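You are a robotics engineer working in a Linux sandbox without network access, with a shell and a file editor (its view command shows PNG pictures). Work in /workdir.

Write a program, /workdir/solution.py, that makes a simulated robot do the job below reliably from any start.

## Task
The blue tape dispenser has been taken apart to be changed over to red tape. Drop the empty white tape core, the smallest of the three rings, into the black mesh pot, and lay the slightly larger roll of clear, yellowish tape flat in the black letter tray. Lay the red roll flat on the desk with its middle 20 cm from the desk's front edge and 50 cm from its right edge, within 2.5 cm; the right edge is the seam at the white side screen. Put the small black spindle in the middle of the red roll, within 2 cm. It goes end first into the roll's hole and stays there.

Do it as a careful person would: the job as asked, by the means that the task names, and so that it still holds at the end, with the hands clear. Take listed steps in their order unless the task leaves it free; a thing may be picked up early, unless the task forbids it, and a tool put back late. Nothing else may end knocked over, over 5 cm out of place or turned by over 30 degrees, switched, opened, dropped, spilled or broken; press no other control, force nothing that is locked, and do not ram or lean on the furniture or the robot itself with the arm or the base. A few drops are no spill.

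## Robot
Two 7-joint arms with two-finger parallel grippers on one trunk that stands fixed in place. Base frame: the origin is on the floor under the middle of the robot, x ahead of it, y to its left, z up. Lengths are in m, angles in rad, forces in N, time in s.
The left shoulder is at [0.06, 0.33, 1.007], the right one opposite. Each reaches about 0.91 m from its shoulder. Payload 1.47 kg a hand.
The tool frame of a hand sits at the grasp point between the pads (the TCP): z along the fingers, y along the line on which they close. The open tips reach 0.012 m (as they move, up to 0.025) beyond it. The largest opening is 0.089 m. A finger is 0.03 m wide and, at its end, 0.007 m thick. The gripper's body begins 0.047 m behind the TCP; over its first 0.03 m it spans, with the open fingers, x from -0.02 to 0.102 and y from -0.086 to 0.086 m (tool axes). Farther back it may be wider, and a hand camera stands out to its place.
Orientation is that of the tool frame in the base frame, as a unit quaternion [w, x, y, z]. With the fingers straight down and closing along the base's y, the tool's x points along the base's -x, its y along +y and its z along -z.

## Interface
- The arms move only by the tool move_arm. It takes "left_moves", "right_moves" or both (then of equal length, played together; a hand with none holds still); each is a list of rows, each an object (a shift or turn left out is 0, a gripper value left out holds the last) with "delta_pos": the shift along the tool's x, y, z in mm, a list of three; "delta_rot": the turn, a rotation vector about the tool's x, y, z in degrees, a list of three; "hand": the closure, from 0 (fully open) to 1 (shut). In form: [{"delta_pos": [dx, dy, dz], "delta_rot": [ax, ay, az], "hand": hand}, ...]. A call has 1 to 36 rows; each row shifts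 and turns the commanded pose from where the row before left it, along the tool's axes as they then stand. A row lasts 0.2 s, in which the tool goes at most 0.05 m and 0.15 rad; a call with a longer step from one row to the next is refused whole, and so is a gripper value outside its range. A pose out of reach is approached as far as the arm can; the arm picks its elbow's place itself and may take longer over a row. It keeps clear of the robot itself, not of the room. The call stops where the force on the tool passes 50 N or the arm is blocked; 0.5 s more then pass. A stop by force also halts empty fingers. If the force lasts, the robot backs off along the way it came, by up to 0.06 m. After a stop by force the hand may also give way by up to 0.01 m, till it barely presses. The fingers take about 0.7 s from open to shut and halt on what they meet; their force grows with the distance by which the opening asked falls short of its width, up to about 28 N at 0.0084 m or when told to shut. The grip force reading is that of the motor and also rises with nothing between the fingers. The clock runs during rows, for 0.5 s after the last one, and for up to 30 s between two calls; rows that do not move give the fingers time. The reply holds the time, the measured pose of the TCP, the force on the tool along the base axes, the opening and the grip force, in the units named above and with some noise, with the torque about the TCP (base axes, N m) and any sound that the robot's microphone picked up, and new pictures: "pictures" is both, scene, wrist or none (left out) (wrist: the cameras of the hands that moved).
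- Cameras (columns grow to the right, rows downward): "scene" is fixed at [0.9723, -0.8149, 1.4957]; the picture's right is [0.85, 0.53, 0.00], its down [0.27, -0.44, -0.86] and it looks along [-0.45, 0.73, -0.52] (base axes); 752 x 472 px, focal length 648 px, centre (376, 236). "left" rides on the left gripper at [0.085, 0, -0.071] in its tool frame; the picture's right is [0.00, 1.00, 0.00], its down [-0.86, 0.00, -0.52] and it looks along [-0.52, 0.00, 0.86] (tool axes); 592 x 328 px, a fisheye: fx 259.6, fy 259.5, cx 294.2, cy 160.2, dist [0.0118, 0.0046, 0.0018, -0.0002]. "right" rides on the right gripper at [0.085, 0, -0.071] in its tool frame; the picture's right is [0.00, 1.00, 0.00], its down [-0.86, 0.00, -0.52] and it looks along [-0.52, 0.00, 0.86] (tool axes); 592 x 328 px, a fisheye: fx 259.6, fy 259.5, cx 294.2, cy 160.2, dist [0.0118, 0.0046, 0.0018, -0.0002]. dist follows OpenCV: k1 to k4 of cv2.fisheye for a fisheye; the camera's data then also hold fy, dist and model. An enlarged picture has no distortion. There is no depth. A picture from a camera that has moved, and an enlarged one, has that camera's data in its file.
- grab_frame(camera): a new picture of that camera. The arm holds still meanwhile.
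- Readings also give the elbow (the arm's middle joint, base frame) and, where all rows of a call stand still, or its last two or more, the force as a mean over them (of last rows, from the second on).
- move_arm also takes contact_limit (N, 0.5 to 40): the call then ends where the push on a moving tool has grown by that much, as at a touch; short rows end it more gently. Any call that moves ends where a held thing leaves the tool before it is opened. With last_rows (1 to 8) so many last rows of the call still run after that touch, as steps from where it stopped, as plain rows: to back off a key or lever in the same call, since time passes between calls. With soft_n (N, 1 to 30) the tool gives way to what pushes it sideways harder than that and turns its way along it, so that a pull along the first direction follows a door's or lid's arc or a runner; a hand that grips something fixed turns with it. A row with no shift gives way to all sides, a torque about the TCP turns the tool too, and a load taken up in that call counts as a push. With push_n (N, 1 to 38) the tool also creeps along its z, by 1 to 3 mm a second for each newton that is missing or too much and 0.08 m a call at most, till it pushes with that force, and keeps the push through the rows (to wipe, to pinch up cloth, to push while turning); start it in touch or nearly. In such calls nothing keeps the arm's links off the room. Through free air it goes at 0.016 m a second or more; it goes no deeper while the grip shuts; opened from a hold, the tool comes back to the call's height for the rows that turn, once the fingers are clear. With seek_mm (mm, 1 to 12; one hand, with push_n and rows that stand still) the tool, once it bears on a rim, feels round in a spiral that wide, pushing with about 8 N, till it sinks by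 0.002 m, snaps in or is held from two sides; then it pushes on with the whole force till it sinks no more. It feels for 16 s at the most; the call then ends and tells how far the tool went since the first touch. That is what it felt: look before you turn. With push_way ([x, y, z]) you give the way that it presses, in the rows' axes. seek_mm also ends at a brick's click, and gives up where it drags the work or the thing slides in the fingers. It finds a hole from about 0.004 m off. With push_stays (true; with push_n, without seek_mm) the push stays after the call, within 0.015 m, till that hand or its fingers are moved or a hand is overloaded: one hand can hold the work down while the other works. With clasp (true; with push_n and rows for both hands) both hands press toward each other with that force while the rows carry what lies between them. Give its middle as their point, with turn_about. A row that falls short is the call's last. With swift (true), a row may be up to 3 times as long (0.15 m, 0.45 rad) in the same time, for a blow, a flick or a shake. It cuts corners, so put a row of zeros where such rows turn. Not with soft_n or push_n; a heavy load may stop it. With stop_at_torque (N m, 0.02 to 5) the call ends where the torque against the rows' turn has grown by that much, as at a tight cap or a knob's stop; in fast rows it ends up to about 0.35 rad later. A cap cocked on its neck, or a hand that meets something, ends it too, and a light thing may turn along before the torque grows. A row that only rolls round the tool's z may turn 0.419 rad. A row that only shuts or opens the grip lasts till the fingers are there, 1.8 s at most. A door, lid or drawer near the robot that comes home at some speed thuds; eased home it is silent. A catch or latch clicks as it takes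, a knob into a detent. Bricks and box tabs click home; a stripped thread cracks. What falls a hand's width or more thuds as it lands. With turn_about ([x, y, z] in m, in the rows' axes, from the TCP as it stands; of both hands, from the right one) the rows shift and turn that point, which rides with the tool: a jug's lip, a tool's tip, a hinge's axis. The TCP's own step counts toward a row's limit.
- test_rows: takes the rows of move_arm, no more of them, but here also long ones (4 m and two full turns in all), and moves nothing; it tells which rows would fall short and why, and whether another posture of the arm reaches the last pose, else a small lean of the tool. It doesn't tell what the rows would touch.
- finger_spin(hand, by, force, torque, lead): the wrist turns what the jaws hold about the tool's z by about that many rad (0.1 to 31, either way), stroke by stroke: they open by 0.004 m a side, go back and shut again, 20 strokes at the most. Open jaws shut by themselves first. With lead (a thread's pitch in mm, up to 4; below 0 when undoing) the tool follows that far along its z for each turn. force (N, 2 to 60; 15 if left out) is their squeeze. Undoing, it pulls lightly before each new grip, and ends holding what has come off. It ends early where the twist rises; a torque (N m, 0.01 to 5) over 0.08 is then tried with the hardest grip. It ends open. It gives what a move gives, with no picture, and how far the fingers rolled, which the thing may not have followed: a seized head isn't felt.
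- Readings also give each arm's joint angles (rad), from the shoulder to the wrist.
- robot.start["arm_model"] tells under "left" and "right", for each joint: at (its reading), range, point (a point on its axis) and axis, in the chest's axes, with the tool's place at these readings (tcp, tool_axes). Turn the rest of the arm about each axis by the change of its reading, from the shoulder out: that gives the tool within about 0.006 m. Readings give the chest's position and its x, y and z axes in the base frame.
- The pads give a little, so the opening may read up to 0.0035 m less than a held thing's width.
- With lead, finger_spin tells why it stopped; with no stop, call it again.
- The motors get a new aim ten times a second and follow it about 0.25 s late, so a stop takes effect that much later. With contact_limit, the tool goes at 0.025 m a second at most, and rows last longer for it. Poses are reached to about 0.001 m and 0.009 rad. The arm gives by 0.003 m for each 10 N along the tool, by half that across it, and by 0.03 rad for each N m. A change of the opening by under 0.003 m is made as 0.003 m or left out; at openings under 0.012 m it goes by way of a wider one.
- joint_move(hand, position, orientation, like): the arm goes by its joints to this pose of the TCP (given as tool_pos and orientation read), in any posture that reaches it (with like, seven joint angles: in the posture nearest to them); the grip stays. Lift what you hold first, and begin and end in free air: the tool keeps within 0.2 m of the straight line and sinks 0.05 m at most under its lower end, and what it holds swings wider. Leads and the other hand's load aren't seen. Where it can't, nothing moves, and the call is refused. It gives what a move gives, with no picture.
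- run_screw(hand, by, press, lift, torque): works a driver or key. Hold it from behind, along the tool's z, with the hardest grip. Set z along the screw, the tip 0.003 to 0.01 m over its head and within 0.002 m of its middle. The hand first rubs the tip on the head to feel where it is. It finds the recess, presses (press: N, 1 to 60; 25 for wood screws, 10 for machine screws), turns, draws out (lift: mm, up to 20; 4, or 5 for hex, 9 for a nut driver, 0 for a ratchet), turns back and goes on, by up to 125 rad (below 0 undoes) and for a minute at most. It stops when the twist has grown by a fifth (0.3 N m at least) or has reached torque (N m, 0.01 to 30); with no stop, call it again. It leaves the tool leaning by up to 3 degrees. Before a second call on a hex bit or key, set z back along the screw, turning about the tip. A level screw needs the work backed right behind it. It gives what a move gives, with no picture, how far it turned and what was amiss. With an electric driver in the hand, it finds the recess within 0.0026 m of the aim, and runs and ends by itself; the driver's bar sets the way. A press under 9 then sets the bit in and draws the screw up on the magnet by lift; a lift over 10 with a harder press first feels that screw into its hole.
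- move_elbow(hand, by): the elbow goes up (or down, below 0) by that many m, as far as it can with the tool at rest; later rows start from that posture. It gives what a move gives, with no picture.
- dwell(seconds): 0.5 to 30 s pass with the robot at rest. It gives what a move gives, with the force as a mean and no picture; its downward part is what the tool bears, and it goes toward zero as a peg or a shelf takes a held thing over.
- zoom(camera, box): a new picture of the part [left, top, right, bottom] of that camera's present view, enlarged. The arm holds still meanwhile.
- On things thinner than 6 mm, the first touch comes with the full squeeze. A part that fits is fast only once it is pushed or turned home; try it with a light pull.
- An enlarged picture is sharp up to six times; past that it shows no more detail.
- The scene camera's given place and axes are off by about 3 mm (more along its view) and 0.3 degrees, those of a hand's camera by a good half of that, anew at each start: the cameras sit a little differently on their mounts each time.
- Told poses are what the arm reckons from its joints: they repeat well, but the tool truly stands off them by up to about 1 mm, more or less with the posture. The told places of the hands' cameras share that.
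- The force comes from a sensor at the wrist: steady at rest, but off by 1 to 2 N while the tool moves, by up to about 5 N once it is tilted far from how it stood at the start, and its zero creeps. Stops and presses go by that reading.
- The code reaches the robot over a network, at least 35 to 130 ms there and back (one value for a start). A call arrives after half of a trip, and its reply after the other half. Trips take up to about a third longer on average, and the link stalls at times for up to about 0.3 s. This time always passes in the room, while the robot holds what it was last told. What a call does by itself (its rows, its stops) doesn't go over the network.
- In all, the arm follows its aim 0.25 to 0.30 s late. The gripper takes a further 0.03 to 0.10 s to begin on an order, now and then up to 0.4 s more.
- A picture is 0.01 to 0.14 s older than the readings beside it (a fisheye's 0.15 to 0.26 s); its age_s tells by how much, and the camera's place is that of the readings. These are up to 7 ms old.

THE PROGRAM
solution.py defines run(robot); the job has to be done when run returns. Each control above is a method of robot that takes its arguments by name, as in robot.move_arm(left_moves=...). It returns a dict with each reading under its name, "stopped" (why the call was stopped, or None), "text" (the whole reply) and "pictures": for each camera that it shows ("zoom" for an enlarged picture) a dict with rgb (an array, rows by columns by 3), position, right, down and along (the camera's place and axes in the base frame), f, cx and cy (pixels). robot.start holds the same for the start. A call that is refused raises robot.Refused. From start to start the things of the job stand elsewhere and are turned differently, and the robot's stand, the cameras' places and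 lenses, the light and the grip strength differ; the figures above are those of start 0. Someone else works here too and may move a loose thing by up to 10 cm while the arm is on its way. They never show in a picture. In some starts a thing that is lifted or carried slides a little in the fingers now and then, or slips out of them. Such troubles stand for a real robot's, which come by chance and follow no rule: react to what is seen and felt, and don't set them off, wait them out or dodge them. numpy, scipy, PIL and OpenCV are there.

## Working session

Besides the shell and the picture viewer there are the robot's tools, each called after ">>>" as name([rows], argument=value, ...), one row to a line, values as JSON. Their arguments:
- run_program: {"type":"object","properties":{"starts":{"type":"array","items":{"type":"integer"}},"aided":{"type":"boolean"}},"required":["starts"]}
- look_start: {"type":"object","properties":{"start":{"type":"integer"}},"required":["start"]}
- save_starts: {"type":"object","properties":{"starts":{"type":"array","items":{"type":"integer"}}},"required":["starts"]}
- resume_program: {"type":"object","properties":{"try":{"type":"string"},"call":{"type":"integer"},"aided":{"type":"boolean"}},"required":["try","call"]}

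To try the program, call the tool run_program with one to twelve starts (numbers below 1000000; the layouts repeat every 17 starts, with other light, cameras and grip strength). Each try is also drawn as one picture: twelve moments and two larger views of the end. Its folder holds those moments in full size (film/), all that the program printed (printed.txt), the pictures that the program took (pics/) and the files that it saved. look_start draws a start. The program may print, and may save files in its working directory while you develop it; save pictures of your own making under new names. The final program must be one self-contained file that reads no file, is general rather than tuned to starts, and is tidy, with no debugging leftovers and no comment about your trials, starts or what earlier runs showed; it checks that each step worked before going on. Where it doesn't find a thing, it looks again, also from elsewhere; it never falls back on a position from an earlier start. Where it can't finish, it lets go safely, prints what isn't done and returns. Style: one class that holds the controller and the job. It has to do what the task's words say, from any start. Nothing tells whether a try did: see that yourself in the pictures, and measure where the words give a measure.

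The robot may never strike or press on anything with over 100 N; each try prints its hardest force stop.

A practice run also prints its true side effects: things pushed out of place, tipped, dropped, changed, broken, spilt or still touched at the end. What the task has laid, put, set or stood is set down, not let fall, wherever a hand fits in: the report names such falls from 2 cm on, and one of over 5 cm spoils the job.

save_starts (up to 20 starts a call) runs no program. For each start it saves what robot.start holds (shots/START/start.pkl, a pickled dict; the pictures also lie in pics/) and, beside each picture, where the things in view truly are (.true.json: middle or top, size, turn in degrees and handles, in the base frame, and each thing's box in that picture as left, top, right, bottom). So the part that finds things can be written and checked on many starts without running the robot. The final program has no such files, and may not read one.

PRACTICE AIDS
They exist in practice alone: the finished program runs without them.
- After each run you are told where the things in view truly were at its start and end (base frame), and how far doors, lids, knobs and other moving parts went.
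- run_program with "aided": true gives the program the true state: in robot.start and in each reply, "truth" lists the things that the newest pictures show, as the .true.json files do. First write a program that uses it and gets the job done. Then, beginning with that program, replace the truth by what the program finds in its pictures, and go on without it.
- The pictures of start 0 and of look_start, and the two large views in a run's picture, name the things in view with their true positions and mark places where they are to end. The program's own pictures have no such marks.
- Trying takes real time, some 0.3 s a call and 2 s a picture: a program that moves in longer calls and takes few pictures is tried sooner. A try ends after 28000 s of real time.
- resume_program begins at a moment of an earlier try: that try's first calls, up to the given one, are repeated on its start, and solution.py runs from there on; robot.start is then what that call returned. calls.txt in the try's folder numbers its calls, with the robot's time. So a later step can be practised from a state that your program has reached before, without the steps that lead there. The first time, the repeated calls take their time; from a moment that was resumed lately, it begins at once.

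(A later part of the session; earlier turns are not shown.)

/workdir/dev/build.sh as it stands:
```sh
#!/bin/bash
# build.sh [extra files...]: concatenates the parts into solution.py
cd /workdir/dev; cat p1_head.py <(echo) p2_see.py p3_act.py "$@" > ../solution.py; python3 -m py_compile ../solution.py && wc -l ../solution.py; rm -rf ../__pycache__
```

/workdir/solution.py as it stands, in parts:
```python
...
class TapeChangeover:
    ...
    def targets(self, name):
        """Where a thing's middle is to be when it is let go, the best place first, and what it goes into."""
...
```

```bash
cd /workdir; sed -n 420,830p solution.py
```

```text
            rows = (xs[:, None] - np.tan(angle) * ys - xs[0]) / 0.002
            total = ndimage.map_coordinates(rise, [rows, np.broadcast_to(np.arange(len(ys)), rows.shape)], order=1)
            total = ndimage.gaussian_filter1d(total.mean(1), 1)
            lines.append((total.max(), xs[total.argmax()] * np.cos(angle), angle))
        strength, offset, angle = max(lines)
        return (offset, angle) if strength > 0.08 else None

    def find_tray(self, views, centre, half):
        """The tray's (x, y, yaw) within half of a centre, and its match."""
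        spacing = 0.006
        points = self.plan_grid(centre, half + 0.25, spacing, DESK + FLOOR_THICKNESS)
        dark = np.nan_to_num(self.darkness(views, points) - 0.4).astype(np.float32) * (self.from_front(points) > 0)
        local = self.plan_grid((0, 0), 0.25, spacing, 0)
        guesses = []
        for yaw in np.radians(np.arange(0, 180, 5)):
            distance = self.outside_box(local, (0, 0, yaw), TRAY_HALF)
            kernel = (distance < 0) * np.where(distance > -0.03, 1.0, 0.3) - ((distance > 0) & (distance < 0.03))
            scores = cv2.filter2D(dark, -1, kernel.astype(np.float32), borderType=cv2.BORDER_CONSTANT)
            scores[np.abs(points[..., :2] - centre[:2]).max(-1) > half] = -np.inf
            guesses.append((scores.max(), *points.reshape(-1, 3)[scores.argmax(), :2], yaw))
        best = int(np.argmax([guess[0] for guess in guesses]))
        starts = [np.add(guesses[i][1:], (0, 0, turn)) for i in (best, best - len(guesses) // 2) for turn in (0, np.pi)]
        return max((self.fit(views, self.tray_edges, start, (1, 1, 6), (0.024, 0.012, 0.006, 0.003), 0.4)
                    for start in starts), key=lambda fit: fit[1])

    def find_pot(self, views, centre, half):
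        """The pot's (x, y) within half of a centre, and its match."""
        spacing = 0.003
        points = self.plan_grid(centre, half + 0.06, spacing, DESK + FLOOR_THICKNESS)
        dark = np.nan_to_num(self.darkness(views, points)).astype(np.float32) * (self.from_front(points) > 0)
        scores = (cv2.filter2D(dark, -1, self.band(-1, 0.035, spacing))
                  - cv2.filter2D(dark, -1, self.band(0.044, 0.056, spacing)))
        scores[self.outside_box(points, self.tray, TRAY_HALF) < 0.02] = 0
        fits = [(None, 0.0)]
        for guess in self.peaks(scores, points, 0.2, 15)[:3]:
            showing = [view for view in views if np.isfinite(self.sample(view, "grey", guess[None]))[0]]
            showing.sort(key=lambda view: self.apart(view["position"], guess))
            if showing:
                fits.append(self.fit(showing[:3], self.pot_edges, guess[:2], (1, 1), (0.004, 0.002), 0.4))
        return max(fits, key=lambda fit: fit[1])

    def hidden_by_tray(self, view, points):
        """Which points on the desk the tray hides from a camera."""
        heights = np.linspace(0, TRAY_HEIGHT, 5) / (view["position"][2] - DESK)
        return np.any([self.outside_box(points + share * (view["position"] - points), self.tray, TRAY_HALF) < 0.005
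                       for share in heights], 0)

    def find_seam(self, views):
        """Where the desk's right edge crosses the front edge: by the dark seam, else by the screen on it."""
        across = np.arange(-0.8, -0.15, 0.001)
        seam, screen = np.zeros(len(across)), np.zeros(len(across))
        for view in views:
            points = self.desk_point(*np.meshgrid(np.arange(0.005, SCREEN_START, 0.005), across, indexing="ij"))
            grey = np.where(self.hidden_by_tray(view, points), np.nan, self.sample(view, "grey", points))
            sides = np.minimum(np.roll(grey, 3, 1), np.roll(grey, -3, 1))
            seam += np.nansum(np.clip((sides - grey - 0.08) / 0.15, 0, 1) * (sides > -0.5), 0)
            depths = np.arange(SCREEN_START + 0.05, SCREEN_START + 0.25, 0.005)
            grey = self.sample(view, "grey", self.desk_point(*np.meshgrid(depths, across, indexing="ij"),
                                                             DESK + SCREEN_HEIGHT))
            sides = np.maximum(np.roll(grey, 10, 1), np.roll(grey, -10, 1))
            screen += np.nansum(np.clip((grey - sides) / 0.15, 0, 1) * (grey > 0), 0)
        seam, screen = ndimage.gaussian_filter1d(seam, 1), ndimage.gaussian_filter1d(screen, 4)
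        if screen.max() > 12:
            seam[np.abs(across - across[screen.argmax()]) > 0.025] = 0
            return across[(seam if seam.max() > 4 else screen).argmax()]
        return across[seam.argmax()] if seam.max() > 10 else None

    def ring_name(self, view, top):
        """Tells the rings apart by the tape round their cores; None if too little of it is seen."""
        far_side = self.circle(top, 1)[2] @ self.unit((top - view["position"]) * [1, 1, 0]) > -0.2
        wall, tape, red_tape, beside, around = (
            np.mean([self.sample(view, "colour", self.circle(top, radius)[0]) for radius in radii], 0)
            for radii in ((0.0165, 0.017), (0.0186, 0.0193, 0.02), (0.0219, 0.0225), (0.0222, 0.0232), (0.027, 0.029)))

        def typical(colours):
            colours = colours[np.isfinite(colours[:, 0])]
            return np.median(colours, 0) if len(colours) > 10 else np.full(3, np.nan)

        red, green, _ = typical(red_tape)
        glaring = red - max(typical(around[far_side])[0], 0) > 0.2 and red - green > 0.02
        if red - green > 0.2 or glaring:
            return RED
        edge = typical((tape - beside)[far_side])
        if np.isnan(edge[0]):
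            return None
        taped = edge[1] - edge[2] + 0.1 * edge.mean() > 0.03 and typical((tape - wall)[far_side]).mean() > -0.45
        return CLEAR if taped else CORE

    def find_rings(self, view, centre, half):
        """(match, name, middle) of the rings that lie flat within half of a centre, best first."""
        z = self.ground(centre) + RING_HEIGHT
        spacing = np.clip(np.linalg.norm(view["position"] - [*centre[:2], z]) / view["f"], 0.0003, 0.0006)
        points = self.plan_grid(centre, half + 0.02, spacing, z)
        colour = np.nan_to_num(self.sample(view, "colour", points))
        grey, groove = colour.mean(2), self.band(0.0143, 0.0157, spacing)
        inner, outer = (cv2.filter2D(grey, -1, self.band(*wall, spacing) - groove) for wall in RING_WALLS)
        red = cv2.filter2D(colour[..., 0] - colour[..., 1], -1, self.band(0.018, 0.023, spacing) - groove) > 0.3
        scores = np.where(red, outer, np.minimum(inner + 0.05, outer))
        rings = []
        for guess in self.peaks(scores, points, 0.05, int(0.03 / spacing))[:8]:
            top, score = self.fit([view], self.ring_edges, guess, (1, 1, 3), (0.0004,), 0.12)
            if score > 0.3 and abs(top[2] - z) < 0.03:
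                sight = top - view["position"]
                top = top + sight * (self.ground(top) + RING_HEIGHT - top[2]) / sight[2]
                rings.append((score, self.ring_name(view, top), top - RING_HEIGHT / 2 * UP))
        return sorted(rings, key=lambda ring: -ring[0])

    def fit_spindle(self, view, guess, stances):
        """Middle and axis of the spindle near a guess, in the stance that matches best."""
        pixel = np.linalg.norm(view["position"] - guess) / view["f"]
        steps = [step for step in (0.0024, 0.0012, 0.0006, 0.0003) if step > 0.7 * pixel]
        fits = []
        for stance in stances:
            def outline(view, values):
                return self.spindle_edges(view, *self.resting(stance, *values))

            def first_match(towards):
                return self.match([view], outline, [*guess[:2], towards], 0.0024, 0.6)

            for towards in sorted(np.radians(np.arange(0, 360, 30)), key=first_match)[-2:] if stance[0] else [0.0]:
                values, score = self.fit([view], outline, [*guess[:2], towards], (1, 1, 120), steps, 0.6)
                fits.append((score, self.resting(stance, *values)))
        return max(fits, key=lambda fit: fit[0])[1]

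    def spindle_likeness(self, view, middle, axis):
        """Near 1 for a black thing with the spindle's outline and the light desk all round it."""
        inside, around = (self.sample(view, "colour", np.vstack([self.circle(middle, radius)[0] for radius in radii]))
                          for radii in ((0.003, 0.007), (0.024, 0.03)))
        inside = np.nan_to_num(inside)
        black = np.clip(-inside.mean(), 0, 1) * (np.median(np.abs(inside[:, 2] - inside[:, 0])) < 0.35)
        outline = self.match([view], lambda view, _: self.spindle_edges(view, middle, axis)[:4], None, 0.002, 0.3)
        return black * outline * (1 + np.mean(around.mean(1) > -0.35)) / 2

    def find_spindles(self, view, centre, half, stances):
        """(likeness, middle, axis) of what may be the spindle within half of a centre, best first."""
        spacing = 0.0015
        points = self.plan_grid(centre, half + 0.03, spacing, DESK + SPINDLE_HALF)
        dark = np.clip((-self.sample(view, "grey", points) - 0.4) / 0.5, 0, 1)
        scores = (cv2.filter2D(np.nan_to_num(dark), -1, self.band(-1, 0.010, spacing))
                  - cv2.filter2D(np.nan_to_num(dark, nan=0.7), -1, self.band(0.018, 0.026, spacing)))
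        scores[(self.from_front(points) < -0.005) | (self.from_front(points) > DESK_DEPTH)
               | (self.outside_box(points, self.tray, TRAY_HALF) < 0.005)
               | (np.linalg.norm(points[..., :2] - self.pot, axis=-1) < POT_RADIUS + 0.005)] = 0
        fits = [self.fit_spindle(view, guess, stances) for guess in self.peaks(scores, points, 0.45, 15)[:3]]
        return sorted([(self.spindle_likeness(view, *fit), *fit) for fit in fits], key=lambda found: -found[0])

    def spoke_angle(self, view, centre):
        """The heading of one of the upright spindle's six spokes; its ribs are in line with them."""
        angles = np.linspace(0, 2 * np.pi, 120, endpoint=False)
        points = centre + BARREL_HALF * UP + np.linspace(0.0055, 0.009, 5)[:, None, None] * self.level(angles)
        return np.angle(np.nansum(self.sample(view, "grey", points) * np.exp(6j * angles))) / 6

    def find_spindle_end(self, view, guesses):
        """Match, middle and axis of the spindle by its upper end alone, from guesses of middle and axis."""
        sight = self.unit(guesses[0][0] - view["position"])
        sideways = self.unit(np.cross(sight, UP))
        ways = np.array([np.cross(sideways, sight), sideways, sight])

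        def stance(values):
            return values[:3] @ ways, self.unit(np.array([*values[3:], 1.0]))

        def outline(view, values):
            top, axis = stance(values)
            points, tangents, outward = self.circle(top, BARREL_END_RADIUS, axis)
            far = outward @ self.unit(sight - (sight @ axis) * axis) > 0.3
            return [self.circle(top, BARREL_BORE, axis, 144), (points[far], tangents[far], outward[far])]

        guesses = [np.array([*ways @ (middle + BARREL_HALF * axis), *axis[:2] / axis[2]]) for middle, axis in guesses]
        likely = sorted(guesses, key=lambda guess: -self.match([view], outline, guess, 0.0006, 0.6, "bare"))
        scales = (1, 1, 6, 100, 100)
        values, score = max((self.fit([view], outline, guess, scales, (0.0006, 0.0003), 0.6, "bare")
                             for guess in guesses[:1] + likely[:5]), key=lambda fit: fit[1])
        top, axis = stance(self.fit([dict(view, linear=np.exp(view["bare"]))], lambda *both: outline(*both)[:1],
                                    values, scales, (0.0002, 0.0001, 0.0001), 40, "linear")[0])
        return score, top - BARREL_HALF * axis, axis

    def find_held_spindle(self, view, inside):
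        """Match, middle and axis of the spindle between the fingers, which may have slid from its place there."""
        place, axes, _ = view["hand"]
        slides = itertools.product(np.arange(-0.008, 0.0081, 0.001), np.arange(-0.0016, 0.0017, 0.0008),
                                   np.arange(-0.003, 0.0121, 0.003), (-0.3, 0, 0.3))
        return self.find_spindle_end(view, [(place + axes @ (inside + slide), self.unit(UP + tilt * axes[:, 0]))
                                            for *slide, tilt in [(0, 0, 0, 0), *slides]])

    def find_spindle_in_roll(self, view, roll):
        """Match, middle and axis of the spindle if it stands in the roll's hole or sticks out of it askew."""
        foot = roll - RING_HEIGHT / 2 * UP
        guesses = [(foot + (SPINDLE_HALF + height) * UP, UP) for height in np.arange(0, 0.0081, 0.001)]
        for tilt, towards in itertools.product(np.arange(0.15, 0.8, 0.1), np.radians(np.arange(0, 360, 10))):
            axis = np.cos(tilt) * UP + np.sin(tilt) * self.level(towards)
            guesses += [(foot + (0.012 + height) * UP + 0.009 * axis, axis) for height in (-0.002, 0.001)]
        score, middle, axis = self.find_spindle_end(view, guesses)
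        top = middle + BARREL_HALF * axis
        sight = (top - view["position"]) / self.apart(top, view["position"])
        over_roll = top + sight * ((roll - top)[:2] @ sight[:2])
        if axis[2] > 0.985 and self.apart(over_roll, roll) < 0.002:
            return score, over_roll - BARREL_HALF * UP, UP
        return score * (np.linalg.norm(middle - roll - 0.012 * UP) < 0.018), middle, axis

    def find_clutter(self, views):
        """A map of the distance from whatever else stands on the desk: what differs from it in every view."""
        ticks = np.arange(0.3, 1.1, 0.01), np.arange(-0.7, 0.8, 0.01), np.arange(DESK + 0.005, DESK + 0.25, 0.01)
        points = np.stack(np.meshgrid(*ticks, indexing="ij"), -1)
        seen, solid = np.zeros(points.shape[:3], int), np.ones(points.shape[:3], bool)
        for view in views:
            colour = np.nan_to_num(view["colour"])
            odd = ((colour.mean(2) < -0.5) | (np.ptp(colour, axis=2) > 0.25)).astype(np.uint8)
            odd = cv2.dilate(cv2.morphologyEx(odd, cv2.MORPH_CLOSE, np.ones((7, 7))), np.ones((3, 3)))
            odd = self.sample(dict(view, odd=odd + 0 * view["grey"]), "odd", points)
            seen += np.isfinite(odd)
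            solid &= ~(odd < 0.5)
        solid = np.logical_and.accumulate(solid & (seen > 1), 2)
        solid &= (self.from_front(points) > 0.005) & (self.outside_box(points, self.tray, TRAY_HALF) > 0.03)
        for place, radius in [(self.pot, 0.07)] + [(place, 0.035) for place in self.places.values()]:
            solid &= np.linalg.norm(points[..., :2] - place[:2], axis=-1) > radius
        solid[-1, -1, 0] = True
        return points[0, 0, 0], ndimage.distance_transform_edt(~solid, 0.01) - 0.005

    # ---------------------------------------------------------------- planning

    def wrist(self, hand, pose):
        """From the shoulder to the joint at the forearm's end."""
        fingers = self.axes(pose)[:, 2]
        reach = pose[:3] - HAND_LENGTH * fingers - SHOULDER[hand]
        return reach - WRIST_OFFSET * self.unit(reach - (reach @ fingers) * fingers)

    def stretch(self, hand, pose):
        return np.linalg.norm(self.wrist(hand, pose))

    def within_reach(self, hand, pose):
        """The pose, drawn in towards the shoulder if the arm is too short for it."""
        pose = np.array(pose, float)
        for _ in range(30):
            if self.stretch(hand, pose) > EASY_STRETCH:
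                pose[:3] -= 0.01 * self.level(self.bearing(hand, pose))
        return pose

    def posture(self, hand, pose):
        """Roughly the joint angles that reach a pose with the elbow up."""
        reach = self.wrist(hand, pose)
        length, bearing = np.linalg.norm(reach), np.arctan2(reach[1], reach[0])
        at_elbow, at_shoulder = (np.arccos(np.clip((UPPER_ARM ** 2 + b ** 2 - c ** 2) / (2 * UPPER_ARM * b), -1, 1))
                                 for b, c in ((FOREARM, length), (length, FOREARM)))
        shoulder, elbow = np.arccos(reach[2] / length) - at_shoulder - 0.177, np.pi + 0.40 - at_elbow
        spin = self.wrap(pose[3] - bearing)
        return [-SIDE[hand] * bearing, shoulder, 0.0, elbow, 0.0,
                np.pi - elbow - shoulder - pose[4] * np.cos(spin), SIDE[hand] * spin]

    def clearance(self, points, ignored=()):
        """Each point's distance from the nearest obstacle."""
        def from_round(place, radius):
            return np.linalg.norm(points[..., :2] - place[:2], axis=-1) - radius

        across = points[..., :2] @ self.level(self.front[1] + np.pi / 2)[:2] - self.seam
        screens = np.maximum(np.minimum(np.abs(across), np.abs(across - DESK_WIDTH)) - SCREEN_THICKNESS,
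                             SCREEN_START - 0.01 - self.from_front(points))
        prisms = [(screens, DESK + SCREEN_HEIGHT),
                  (np.abs(self.outside_box(points, self.tray, TRAY_HALF) + 0.002) - 0.005, DESK + TRAY_HEIGHT)]
        if POT not in ignored:
            prisms.append((from_round(self.pot, POT_RADIUS + 0.002), DESK + POT_HEIGHT))
        prisms += [(from_round(place, WIDTH[name] / 2 + 0.002), 2 * place[2] - DESK)
                   for name, place in self.places.items() if name not in ignored]
        corner, distances = self.clutter
        cells = np.moveaxis((points - corner) / 0.01, -1, 0)
        nearest = ndimage.map_coordinates(distances, cells, order=1, mode="nearest")
        for beside, top in prisms:
            above = points[..., 2] - top
            nearest = np.minimum(nearest, np.hypot(np.maximum(beside, 0), np.maximum(above, 0))
                                 + np.minimum(np.maximum(beside, above), 0))
        return nearest

    def hand_cloud(self, *gaps):
        """Points on the whole hand at these openings, in tool axes."""
        return np.concatenate([part for gap in gaps for parts in self.hand_parts(gap) for part in parts])

    def in_hand(self, name, lean, depth):
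        """Where a thing's middle lies in tool axes when the pads' lowest corner is so far below it."""
        side = -1 if lean >= 0 else 1
        inset = min(PAD_HALF_WIDTH * np.cos(lean), max(0.006, 0.0035 / max(np.tan(abs(lean)), 1e-3)))
        corner = np.array([side * PAD_HALF_WIDTH, 0, self.fingertip(WIDTH[name])])
        return corner + self.axes([0, 0, 0, 0, lean, 0]).T @ [-side * inset, 0, depth]

    def pose_holding(self, middle, inside, heading, lean, roll=0.0):
        """The pose that brings the point inside, given in tool axes, to middle."""
        pose = np.array([*middle, heading, lean, roll])
        pose[:3] -= self.axes(pose) @ inside
        return pose

    def best_pose(self, hand, name, middles, inside, lean, ignored, headings=None, taking=False):
        """(merit, pose) of the roomiest and easiest way to hold a thing at one of these places, or None."""
        cloud = self.hand_cloud(WIDTH[name], WIDTH[name] + 0.018)
        cloud = np.vstack([cloud, np.linspace(CAMERA, inside, 10)[:-1]])
        options = []
        for rank, middle in enumerate(middles):
            bearing = self.bearing(hand, middle)
            spins = np.radians(np.arange(-140, 141, 10)) if headings is None else self.wrap(headings - bearing)
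            for spin in spins[np.abs(spins) <= MOST_SPIN]:
                pose = self.pose_holding(middle, inside, bearing + spin, lean)
                stretches = [self.stretch(hand, self.raised(pose, height)) for height in (0, HOVER)]
                if min(stretches) < SHORTEST_STRETCH or max(stretches) > LONGEST_STRETCH:
                    continue
                room = self.clearance(pose[:3] + cloud @ self.axes(pose).T, ignored).min()
                merit = 100 * min(room, 0.015) + 5 * min(room, 0.04) - 0.1 * abs(spin) - 0.05 * rank
                merit -= max(stretches) + 50 * max(max(stretches) - EASY_STRETCH, 0)
                if taking:
                    merit -= 0.2 * (name == CLEAR) * np.sin(pose[3]) ** 2
                    merit -= 0.5 * (name == SPINDLE) * np.sin(3 * (pose[3] - self.spokes)) ** 2
                    merit -= sum(other == hand and np.all(np.abs(failed - pose) < [0.03, 0.03, 0.03, 0.3, 0.2, 1])
                                 for other, failed in self.failed_grips)
                if room > 0.001:
                    options.append((merit, pose))
            if options and max(merit for merit, _ in options) > 0.7:
                break
        return max(options, key=lambda option: option[0], default=None)

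    def spindle_tilt(self):
        return np.arccos(np.clip(self.spindle_axis[2], -1, 1))

    def spindle_in_roll(self):
        return (SPINDLE in self.places and RED in self.places and self.spindle_tilt() < 0.1
                and self.apart(self.places[SPINDLE], self.places[RED]) < 0.004)

    def ignored(self, name):
        """What is no obstacle to the hand that takes this thing."""
        pair = (RED, SPINDLE)
        together = all(one in self.places for one in pair) and self.apart(*map(self.places.get, pair)) < 0.02
        return pair if name in pair and together else (name,)

    def free_places(self, name):
        """Roomy places on the desk where a thing can wait, the best first."""
        depths, across = np.meshgrid(np.arange(0.1, 0.33, 0.03), self.seam + np.arange(0.3, 0.8, 0.03))
        points = self.desk_point(depths.ravel(), across.ravel(), DESK + (SPINDLE_HALF if name == SPINDLE else 0.006))
        room = np.minimum(self.clearance(points, (name,)), np.linalg.norm(points - self.goal(), axis=1) - 0.03)
        merit = np.minimum(room, 0.08) - 0.1 * np.linalg.norm(points - self.places[name], axis=1)
        return [points[index] for index in np.argsort(-merit)[:4] if not self.in_tray(points[index])]

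    def targets(self, name):
        """Where a thing's middle is to be when it is let go, the best place first, and what it goes into."""
        if name == CORE:
            return [np.array([*self.pot, DESK + POT_HEIGHT + RING_HEIGHT / 2])], (POT,)
        if name == SPINDLE:
            return [self.places[RED] + (SPINDLE_HALF - RING_HEIGHT / 2) * UP], (RED,)
        if name == RED:
            around = [0.01 * self.level(angle) for angle in np.arange(4) * np.pi / 2]
            return [self.goal() + shift for shift in [0 * UP] + around], ()
        middle = np.array([*self.tray[:2], DESK + FLOOR_THICKNESS + RING_HEIGHT / 2])
        around = [(0.05, 0.09)[turn % 2] * self.level(self.tray[2] + turn * np.pi / 2) for turn in range(4)]
        return [middle + shift for shift in [0 * UP] + around], ()

    def best_put(self, hand, name, inside, lean, aside):
        """(merit, pose) for letting a thing go at its target or, if aside, at a free place; else None."""
        middles, into = (self.free_places(name), ()) if aside else self.targets(name)
        middles = [middle for middle in middles
                   if self.clearance(middle[None], self.ignored(name) + into)[0] > WIDTH[name] / 2 or into]
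        return self.best_pose(hand, name, middles, inside, lean, self.ignored(name) + into)

    def plan(self, name, aside):
        """The hand, the thing's place in it, and the poses for taking it and letting it go; or None.

        A leaning spindle is turned upright on the way, and a lying one is turned till it can lean.
        """
        tilt = self.spindle_tilt() if name == SPINDLE else 0.0
        towards = np.arctan2(self.spindle_axis[1], self.spindle_axis[0])
        turn = min(tilt, 1.05)
        ways = [(None, 0.0)] if tilt < 0.1 else [(np.array([towards]), turn), (np.array([towards + np.pi]), -turn)]
        plans = []
        for hand, (headings, turn), lean in itertools.product(SIDE, ways, np.radians(np.arange(-24, 57, 8))):
            if not LEAST_LEAN <= lean - turn <= MOST_LEAN or (lean < 0 and headings is None):
                continue
            if tilt > 0.9:
                inside = self.in_hand(name, lean - turn, BARREL_RADIUS - 0.002)
            else:
                inside = self.in_hand(name, lean, 0.0015 if name == SPINDLE else RING_HEIGHT / 2 - 0.0015)
            take = self.best_pose(hand, name, [self.places[name]], inside, lean - turn, self.ignored(name),
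                                  headings, taking=True)
            put = take and self.best_put(hand, name, inside, lean, aside)
            if put:
                plans.append((take[0] + put[0] - 0.75 * (abs(lean) + abs(lean - turn)), hand, inside, take[1], put[1]))
        return max(plans, key=lambda plan: plan[0])[1:] if plans else None

    # ---------------------------------------------------------------- moving

    def move(self, hand, *poses, step=0.03, **options):
        """Moves a tool through poses on straight lines; gives the reason if it was stopped."""
        place, axes = self.frame(hand)
        start, rows = self.pose(hand), []
        for end in map(np.array, poses):
            bearing = self.bearing(hand, end)
            end[3] = bearing + self.wrap(end[3] - bearing)
            count = int(max(np.linalg.norm((end - start)[:3]) / step, np.linalg.norm((end - start)[3:]) / 0.1)) + 1
            for pose in np.linspace(start, end, count + 1)[1:]:
                turn = Rotation.from_matrix(axes.T @ self.axes(pose)).as_rotvec(degrees=True)
                rows.append({"delta_pos": (axes.T @ (pose[:3] - place) * 1000).tolist(), "delta_rot": turn.tolist()})
                place, axes = pose[:3], self.axes(pose)
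            start = end
        rows += [{"delta_pos": [0, 0, 0]}] * 2
        for first in range(0, len(rows), 36):
            stopped = self.call("move_arm", **{hand + "_moves": rows[first:first + 36]}, **options)["stopped"]
            if stopped:
                return stopped
        return None

    def off_pose(self, hand, pose):
        """How far a tool is from a pose, a tenth of a radian counting as a centimetre."""
        place, axes = self.frame(hand)
        return max(np.linalg.norm(place - pose[:3]), 0.1 * Rotation.from_matrix(axes.T @ self.axes(pose)).magnitude())

    def go(self, hand, *poses, close=0.002, **options):
        """Moves through free air and makes sure of the arrival."""
        stopped = self.move(hand, *poses, **options)
        if not stopped and self.off_pose(hand, poses[-1]) > close:
```

```bash
cd /workdir; sed -n 830,1240p solution.py
```

```text
        if not stopped and self.off_pose(hand, poses[-1]) > close:
            stopped = self.move(hand, poses[-1], **options)
        if stopped or self.off_pose(hand, poses[-1]) > close + 0.004:
            raise RuntimeError(f"the {hand} hand did not get there: {stopped or 'out of reach'}")

    def jaws(self, hand, gap):
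        self.call("move_arm", **{hand + "_moves": [{"hand": float(np.clip(1 - gap / FULL_GAP, 0, 1))}]})

    def travel(self, hand, pose):
        """Takes an empty hand to a pose by way of a safe height, and there sets the arm's posture anew."""
        start = self.pose(hand)
        if start[2] < TRAVEL_HEIGHT - 0.01:
            low = self.raised(start, max(DESK + HOVER - start[2], 0))
            self.move(hand, low, self.within_reach(hand, self.raised(start, TRAVEL_HEIGHT - start[2])))
        if self.gap(hand) < FULL_GAP - 0.003:
            self.jaws(hand, FULL_GAP)
        high = self.within_reach(hand, self.raised(pose, max(TRAVEL_HEIGHT - pose[2], 0)))
        if self.off_pose(hand, high) > 0.005:
            x, y, z, w = Rotation.from_matrix(self.axes(high)).as_quat().tolist()
            try:
                self.call("joint_move", hand=hand, position=high[:3].tolist(), orientation=[w, x, y, z],
                          like=[float(angle) for angle in self.posture(hand, high)])
            except self.robot.Refused:
                self.go(hand, high, close=0.01)
        if self.off_pose(hand, pose) > 0.005:
            self.go(hand, pose, close=0.005, step=0.02)

    def park(self, hand):
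        self.travel(hand, np.array([0.36, 0.52 * SIDE[hand], DESK + 0.33, 0.0, 0.3, 0.0]))

    def use(self, hand):
        """Gets the other hand out of this one's way."""
        self.park("left" if hand == "right" else "right")

    def look_down(self, hand, x, y):
        """Brings a hand's camera high over a point."""
        self.use(hand)
        self.travel(hand, self.within_reach(hand, self.pose_holding([x, y, DESK + STATION_HEIGHT], CAMERA, 0.0, 0.38)))

    def check_grip(self, hand, name):
        if abs(self.gap(hand) - WIDTH[name]) > 0.005:
            raise RuntimeError(f"the {name} is not in the hand")

    def carry(self, hand, name, inside, end, into=()):
        """Takes the held thing to a pose, no higher than the things on the way call for."""
        start = self.pose(hand)
        end = np.array(end)
        end[3] = self.bearing(hand, end) + self.wrap(end[3] - self.bearing(hand, end))
        cloud, under = self.hand_cloud(WIDTH[name]), self.circle(-SPINDLE_HALF * UP, WIDTH[name] / 2, count=12)[0]
        path = np.linspace(start, end, int(self.apart(start, end) / 0.02 + abs(end[3] - start[3]) / 0.2) + 2)
        points = np.concatenate([np.vstack([cloud @ self.axes(pose).T, self.axes(pose) @ inside + under])
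                                 + [*pose[:2], 0] for pose in path])
        height = max(start[2], end[2])
        while height < TRAVEL_HEIGHT and self.clearance(points + height * UP, self.ignored(name) + into).min() < 0.02:
            height += 0.015
        self.go(hand, self.raised(start, height - start[2]), self.raised(end, height - end[2]), step=0.02)
        if height > end[2] + 0.001:
            self.go(hand, end, step=0.005, contact_limit=6)
        self.check_grip(hand, name)

    def touch_down(self, hand, pose):
        """Lowers a tool to a pose, and a little further, till it meets something; gives its height over the pose."""
        if not self.move(hand, self.raised(pose, 0.009), step=0.005, contact_limit=3):
            if not self.move(hand, self.raised(pose, -0.008), step=0.001, contact_limit=3):
                raise RuntimeError("nothing was felt under the hand")
        return self.pose(hand)[2] - pose[2]

    def release(self, hand, name):
        """Opens the hand and lifts it off the thing."""
        self.jaws(hand, WIDTH[name] + 0.014)
        self.carried = None
        pose = self.pose(hand)
        self.move(hand, self.raised(pose, 0.03), step=0.005)
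        self.move(hand, self.raised(pose, max(DESK + HOVER - pose[2], 0.05)), step=0.02)

    # ---------------------------------------------------------------- looking

    def inspect(self, point, ahead):
        """A close picture of a point, from above and so far beyond it."""
        hand = min(SIDE, key=lambda hand: self.apart(SHOULDER[hand], point))
        self.look_down(hand, point[0] + ahead, point[1])
        return self.zoom_view(hand, np.array([*point[:2], DESK + 0.01]), 0.15)

    def note_spindle(self, view, centre, half):
        """Takes note of the spindle if it is in this part of a close picture, in the red roll or not."""
        found = []
        if RED in self.places and self.apart(self.places[RED], centre) < 0.02:
            self.note_ring(view, RED, self.places[RED], 0.02)
            found = [one for one in [self.find_spindle_in_roll(view, self.places[RED])] if one[0] > 0.55]
        found = found or [one for one in self.find_spindles(view, centre, half, STANCES) if one[0] > 0.65]
        if not found:
            return False
        _, middle, self.spindle_axis = found[0]
        self.spokes = self.spoke_angle(view, middle)
        if self.spindle_tilt() < 0.1:
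            middle[2] = max(middle[2], DESK + SPINDLE_HALF)  # a lower grip would meet the roll
        self.places[SPINDLE] = middle
        return True

    def note_ring(self, view, name, centre, half):
        """Takes note of a ring if it is in this part of a picture."""
        for _, found, middle in self.find_rings(view, centre, half):
            if found == name:
                self.places[name] = middle
                return True
        return False

    def note_pot(self, hand):
        """Tells whether a hand's camera shows the pot, and notes a shift that the slant of the view can't explain."""
        view = self.frame_view(hand)
        pot, score = max(self.fit([view], self.pot_edges, self.pot, (1, 1), (0.004, 0.002), 0.4),
                         self.find_pot([view], self.pot, 0.12), key=lambda fit: fit[1])
        slant = self.apart(self.pot, view["position"]) / (view["position"][2] - DESK)
        if score > 0.3 and self.apart(pot, self.pot) > 0.02 * slant:
            self.pot = pot
        bottom = self.sample(view, "grey", self.plan_grid(self.pot, 0.02, 0.002, DESK + FLOOR_THICKNESS))
        if score <= 0.3 and np.mean(bottom > -0.35) > 0.15 + 2 * np.mean(bottom <= -0.35):
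            raise RuntimeError("the pot is no longer where it was")
        return score > 0.3

    def pot_stays(self, hand):
        """Looks at the pot if it may be in a hand's way; tells whether it still stands where it did."""
        before = self.pot
        if self.apart(before, self.pose(hand)) < 0.25:
            self.note_pot(hand)
        return self.apart(before, self.pot) < 0.015

    def look_into_pot(self):
        """Takes note of the core if it lies in the pot or, once dropped, shows there light on the dark bottom."""
        view = self.inspect(self.pot, 0.0)
        if not self.note_ring(view, CORE, self.pot, 0.025) and CORE in self.lifted:
            grey = self.sample(view, "grey", self.plan_grid(self.pot, 0.025, 0.001, DESK + RING_HEIGHT))
            if np.ptp(np.percentile(np.nan_to_num(grey), (20, 95))) > 0.6:
                self.places[CORE] = np.array([*self.pot, DESK + RING_HEIGHT])

    def look_at(self, hand, name, half):
        """Looks for a thing within half of where it was last seen; gives how far off that it is."""
        before = self.places[name]
        view = self.zoom_view(hand, before, 2 * half + 0.06)
        if not (self.note_spindle(view, before, half) if name == SPINDLE else self.note_ring(view, name, before, half)):
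            raise RuntimeError(f"the {name} is no longer where it was")
        return self.apart(before, self.places[name])

    def survey(self, shift):
        """Looks over the whole desk and finds everything anew."""
        frames, tiles = [], []
        for hand, stations in STATIONS.items():
            for x, y in np.array(stations) + shift:
                self.look_down(hand, x, y)
                frames.append(self.frame_view(hand))
                tiles.append(self.zoom_view(hand, np.array([*frames[-1]["position"][:2], DESK]), 0.42))
            self.calibrate(hand, frames[-len(stations):], tiles[-len(stations):])
        self.survey_furniture(frames, tiles)
        self.survey_rings(tiles)
        self.survey_spindle(tiles)
        self.clutter = self.find_clutter(frames)

    def survey_furniture(self, frames, tiles):
        """Finds the tray and the pot and, the first time, the desk's edges."""
        self.front = self.front or self.find_front(tiles)
        if self.front is None:
            raise RuntimeError("the desk's front edge is not to be seen")
        middle = self.desk_point(0.25, 0.05)
        tray, score = self.find_tray(frames, middle, 0.55)
        if score < 0.35:
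            raise RuntimeError("the tray is not to be seen")
        self.tray = tray
        pot, score = self.find_pot(frames, middle, 0.6)
        if score < 0.22:
            raise RuntimeError("the pot is not to be seen")
        self.pot = pot
        self.seam = self.seam or self.find_seam(frames + tiles)
        if self.seam is None:
            raise RuntimeError("the desk's right edge is not to be seen")

    def survey_rings(self, tiles):
        """Finds the rings, and takes a close look where a missing one was last seen or should be."""
        before, self.places = self.places, {}
        rings = [ring for tile in tiles for ring in self.find_rings(tile, tile["position"], 0.22)]
        for _, name, middle in sorted(rings, key=lambda ring: -ring[0]):
            if name and all(self.apart(middle, place) > 0.025 for place in self.places.values()):
                self.places.setdefault(name, middle)
        if CORE not in self.places:
            self.look_into_pot()
        for name in (CORE, CLEAR, RED):
            if name in before and name not in self.places:
                self.note_ring(self.inspect(before[name], 0.0), name, before[name], 0.05)

    def survey_spindle(self, tiles):
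        """Takes a close look at the small dark things and at the red roll, the likeliest first."""
        spots = [spot[:2] for tile in tiles
                 for spot in self.find_spindles(tile, tile["position"], 0.22, (ON_PIN, LYING))]
        if RED in self.places:
            spots.append((0.7, self.places[RED]))
        seen = []
        for _, middle in sorted(spots, key=lambda spot: -spot[0]):
            if len(seen) < 5 and all(self.apart(middle, other) > 0.02 for other in seen):
                seen.append(middle)
                if self.note_spindle(self.inspect(middle, 0.13), middle, 0.03):
                    return

    # ---------------------------------------------------------------- the job

    def in_place(self, name):
        """Whether a thing was last seen where the job wants it."""
        if name not in self.places:
            return False
        place = self.places[name]
        if name == CORE:
            return self.in_pot(place)
        if name == CLEAR:
            return self.in_tray(place)
        if name == RED:
            return self.apart(place, self.goal()) < 0.016 and not self.in_tray(place)
        return self.spindle_in_roll() and place[2] < DESK + SPINDLE_HALF + 0.0025

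    def is_done(self, name):
        """Whether a step is done. A roll that fell into its place is laid anew, if a hand can get at it."""
        fell = name in (CLEAR, RED) and name in self.lifted
        return self.in_place(name) and not (fell and self.plan(name, False))

    def approach(self, name, aside):
        """Brings a hand close over a thing, planning anew while the looks on the way show a change."""
        for _ in range(4):
            plan = self.plan(name, aside)
            if plan is None:
                raise RuntimeError(f"there is no way to move the {name}")
            hand, inside, pose, _ = plan
            self.use(hand)
            self.failed_grips.append((hand, pose))
            self.travel(hand, self.raised(pose, HOVER))
            axis = self.spindle_axis
            if self.pot_stays(hand) and self.look_at(hand, name, 0.13) < 0.01 and abs(axis @ self.spindle_axis) > 0.97:
                self.jaws(hand, WIDTH[name] + 0.018)
                near = self.raised(self.pose_holding(self.places[name], inside, *pose[3:]), 0.05)
                self.go(hand, near, step=0.005, contact_limit=5)
                if self.pot_stays(hand) and self.look_at(hand, name, 0.02) < 0.008:
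                    return plan
            self.failed_grips.pop()
        raise RuntimeError(f"the {name} does not stay in one place")

    def take(self, name, aside):
        """Grips a thing; gives the hand, the thing's place in it and the pose for letting it go."""
        hand, inside, pose, put = self.approach(name, aside)
        pose = self.pose_holding(self.places[name], inside, *pose[3:])
        self.go(hand, self.raised(pose, 0.025), pose, close=0.0007, step=0.004, contact_limit=4)
        self.carried = hand, name, inside, pose
        self.jaws(hand, 0.0)
        self.check_grip(hand, name)
        self.failed_grips.pop()
        self.lifted.add(name)
        return hand, inside, put

    def lay(self, hand, name, inside, pose):
        """Carries the held thing to a pose, sets it down and lets it go."""
        self.carry(hand, name, inside, self.raised(pose, LOWEST_CARRY))
        if self.touch_down(hand, pose) > 0.0105:
            raise RuntimeError(f"something is in the way under the {name}")
        self.check_grip(hand, name)
        self.release(hand, name)
        self.lifted.discard(name)

    def drop_core(self):
        """Takes the core over the pot, lets go once two looks agree on the pot's place, and looks inside."""
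        hand, inside, put = self.take(CORE, False)
        height = 0.05
        for _ in range(5):
            aim = self.pot
            self.carry(hand, CORE, inside, self.raised(put, height))
            if not self.note_pot(hand):
                raise RuntimeError("the pot is no longer where it was")
            steady = self.apart(aim, self.pot) < 0.008
            if steady and height == 0:
                self.release(hand, CORE)
                del self.places[CORE]
                self.look_into_pot()
                return
            option = self.best_put(hand, CORE, inside, put[4], False)
            if option is None:
                break
            put, height = option[1], 0 if steady else 0.05
        raise RuntimeError("the hand does not get over the pot")

    def move_thing(self, name, aside):
        """Takes a thing to its target or, if aside, to a free place, and looks at it there."""
        hand, inside, put = self.take(name, aside)
        together = (RED, SPINDLE) if name == RED and self.spindle_in_roll() else (name,)
        self.lay(hand, name, inside, put)
        shift = put[:3] + self.axes(put) @ inside - self.places[name]
        for moved in together:
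            self.places[moved] = self.places[moved] + shift
        self.look_at(hand, name, 0.04)

    def behind(self, seat):
        """A pose near the seat from which the camera sees the roll past the held spindle."""
        cloud = self.hand_cloud(WIDTH[SPINDLE])
        for back, height in ((0.04, 0.03), (0.035, 0.045), (0.025, 0.06), (0.015, 0.075), (0.0, 0.09)):
            pose = self.raised(seat, height)
            pose[:3] -= back * self.level(seat[3])
            if self.clearance(pose[:3] + cloud @ self.axes(pose).T, (SPINDLE, RED)).min() > 0.01:
                break
        return pose

    def seat_pose(self, hand, inside):
        """Looks at the held spindle and at the roll; gives the pose that seats it, and its place in the hand."""
        place, axes = self.frame(hand)
        view = self.zoom_view(hand, (place + axes @ inside + self.places[RED]) / 2, 0.1)
        score, middle, axis = self.find_held_spindle(view, inside)
        inside = axes.T @ (middle - place)
        if score < 0.5:
            raise RuntimeError("the spindle is not to be seen in the hand")
        if not self.note_ring(view, RED, self.places[RED], 0.015) or not self.in_place(RED):
            raise RuntimeError("the red roll is no longer where it was")
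        upright = Rotation.align_vectors([UP], [axis])[0] * Rotation.from_matrix(axes)
        heading, pitch, roll = upright.as_euler("ZYX")
        seat = self.pose_holding(self.targets(SPINDLE)[0][0], inside, heading, -pitch, self.wrap(roll - np.pi))
        return seat, inside

    def push_home(self, hand, seat):
        """Presses the spindle down and, if it sinks to its seat, lets go and looks at it."""
        self.call("move_arm", **{hand + "_moves": [{"delta_pos": [0, 0, 0]}] * 10}, push_n=14,
                  push_way=(self.frame(hand)[1].T @ -UP).tolist())
        if self.pose(hand)[2] - seat[2] > 0.0045:
            return False
        self.move(hand, self.raised(self.pose(hand), 0.007), step=0.002)
        self.release(hand, SPINDLE)
        self.places[SPINDLE] = self.targets(SPINDLE)[0][0]
        self.look_at(hand, SPINDLE, 0.02)
        return True

    def insert_spindle(self):
        """Lines the spindle up by eye, lowers it, and pushes only where it has gone in past the roll's rim."""
        hand, inside, seat = self.take(SPINDLE, False)
        if self.spindle_in_roll() and self.push_home(hand, seat):
            return
        for _ in range(5):
            self.carry(hand, SPINDLE, inside, self.behind(seat), (RED,))
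            before = seat
            seat, inside = self.seat_pose(hand, inside)
            if self.apart(before, seat) > 0.01 or np.abs(before - seat)[4:].max() > 0.1:
                continue
            self.go(hand, self.raised(seat, 0.025), self.raised(seat, 0.012), close=0.0003, step=0.005, contact_limit=4)
            height = self.touch_down(hand, seat)
            self.check_grip(hand, SPINDLE)
            if height < 0.0068 and self.push_home(hand, seat):
                return
        raise RuntimeError("the spindle does not go into the roll")

    def do_step(self, name):
        """Does one step. What is in the way, lies badly or is out of one hand's reach is first moved aside."""
        if name not in self.places:
            raise RuntimeError(f"the {name} is not to be seen")
        if name == RED and SPINDLE in self.places and not self.spindle_in_roll():
            if self.apart(self.places[SPINDLE], self.goal()) < 0.045:
                self.move_thing(SPINDLE, aside=True)
        if name == SPINDLE and self.spindle_tilt() > 0.9 or self.plan(name, False) is None:
            self.move_thing(name, aside=True)
        if name == CORE:
            self.drop_core()
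        elif name == SPINDLE:
            self.insert_spindle()
        else:
            self.move_thing(name, aside=False)
        if not self.in_place(name):
            raise RuntimeError(f"the {name} is not to be seen in its place")

    def put_back(self):
        """Sets down whatever a hand still holds: where it came from if possible, else where the hand is."""
        if self.carried is None:
            return
        hand, name, inside, origin = self.carried
        try:
            self.check_grip(hand, name)
            self.lay(hand, name, inside, origin)
        except (RuntimeError, self.robot.Refused):
            if self.gap(hand) > 0.01:
                pose = self.pose(hand)
                self.move(hand, self.raised(pose, DESK - pose[2]), step=0.005, contact_limit=3)
            self.release(hand, name)

    def attempt(self, action, *arguments):
        """Tells whether an action went through."""
        try:
            action(*arguments)
        except (RuntimeError, self.robot.Refused) as trouble:
            print(f"Trouble: {trouble}.")
            return False
        return True

    def run(self):
        """Surveys the desk and does the open steps in their order, till a survey shows that none is left."""
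        undone = list(STEPS)
        for shift in itertools.islice(itertools.cycle(STATION_SHIFTS), ROUNDS):
            if not self.attempt(self.survey, shift):
                continue
            undone = [name for name in STEPS if not self.is_done(name)]
            if not undone:
                break
            while undone and self.attempt(self.do_step, undone[0]):
                undone.pop(0)
            self.attempt(self.put_back)
        for hand in SIDE:
            self.attempt(self.park, hand)
        print("Not done: " + "; ".join(STEPS[name] for name in undone) + "." if undone else "All four steps are done.")


def run(robot):
    TapeChangeover(robot).run()
```

```bash
cd /workdir; sed -i 's/ <(echo)//' dev/build.sh; dev/build.sh; python3 - <<'E'
import re,ast
s=open('/workdir/solution.py').read()
print([s[:m.start()].count('\n')+1 for m in re.finditer(r'\n\n\n',s)])
t=ast.parse(s)
cls=[n for n in t.body if isinstance(n,ast.ClassDef)]
print([c.name for c in cls],[n.name for n in t.body if isinstance(n,ast.FunctionDef)])
# unused methods/constants
for f in cls[0].body:
    if isinstance(f,ast.FunctionDef) and len(re.findall(r'\b'+f.name+r'\b',s))<2: print('unused',f.name)
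for n in t.body:
    if isinstance(n,ast.Assign):
        for x in ast.walk(n.targets[0]):
            if isinstance(x,ast.Name) and len(re.findall(r'\b'+x.id+r'\b',s))<2: print('unused',x.id)
E
sed -n 262,272p solution.py; cp solution.py dev/keep/v4.py; md5sum solution.py
```

```text
1236 ../solution.py
[54, 1232]
['TapeChangeover'] ['run']
unused __init__
        """An enlarged picture, about span wide, round a point."""
        place, axes = self.frame(hand)
        camera = dict(self.mounts[hand], position=place + axes @ self.mounts[hand]["position"])
        camera.update({name: axes @ camera[name] for name in ("right", "down", "along")})
        height, width = camera["rgb"].shape[:2]
        half = max(camera["f"] * np.arctan2(span / 2, np.linalg.norm(point - camera["position"])), width / 12)
        u, v = np.clip(self.project(camera, point), 20, [width - 20, height - 20])
        tall = min(half / 2, v, height - v)
        box = [max(u - half, 0), v - tall, min(u + half, width), v + tall]
        return self.develop(self.call("zoom", camera=hand, box=[int(b) for b in box])["pictures"]["zoom"], hand)

93db160e5c36ac60b1464e7e7d739f27  solution.py
```

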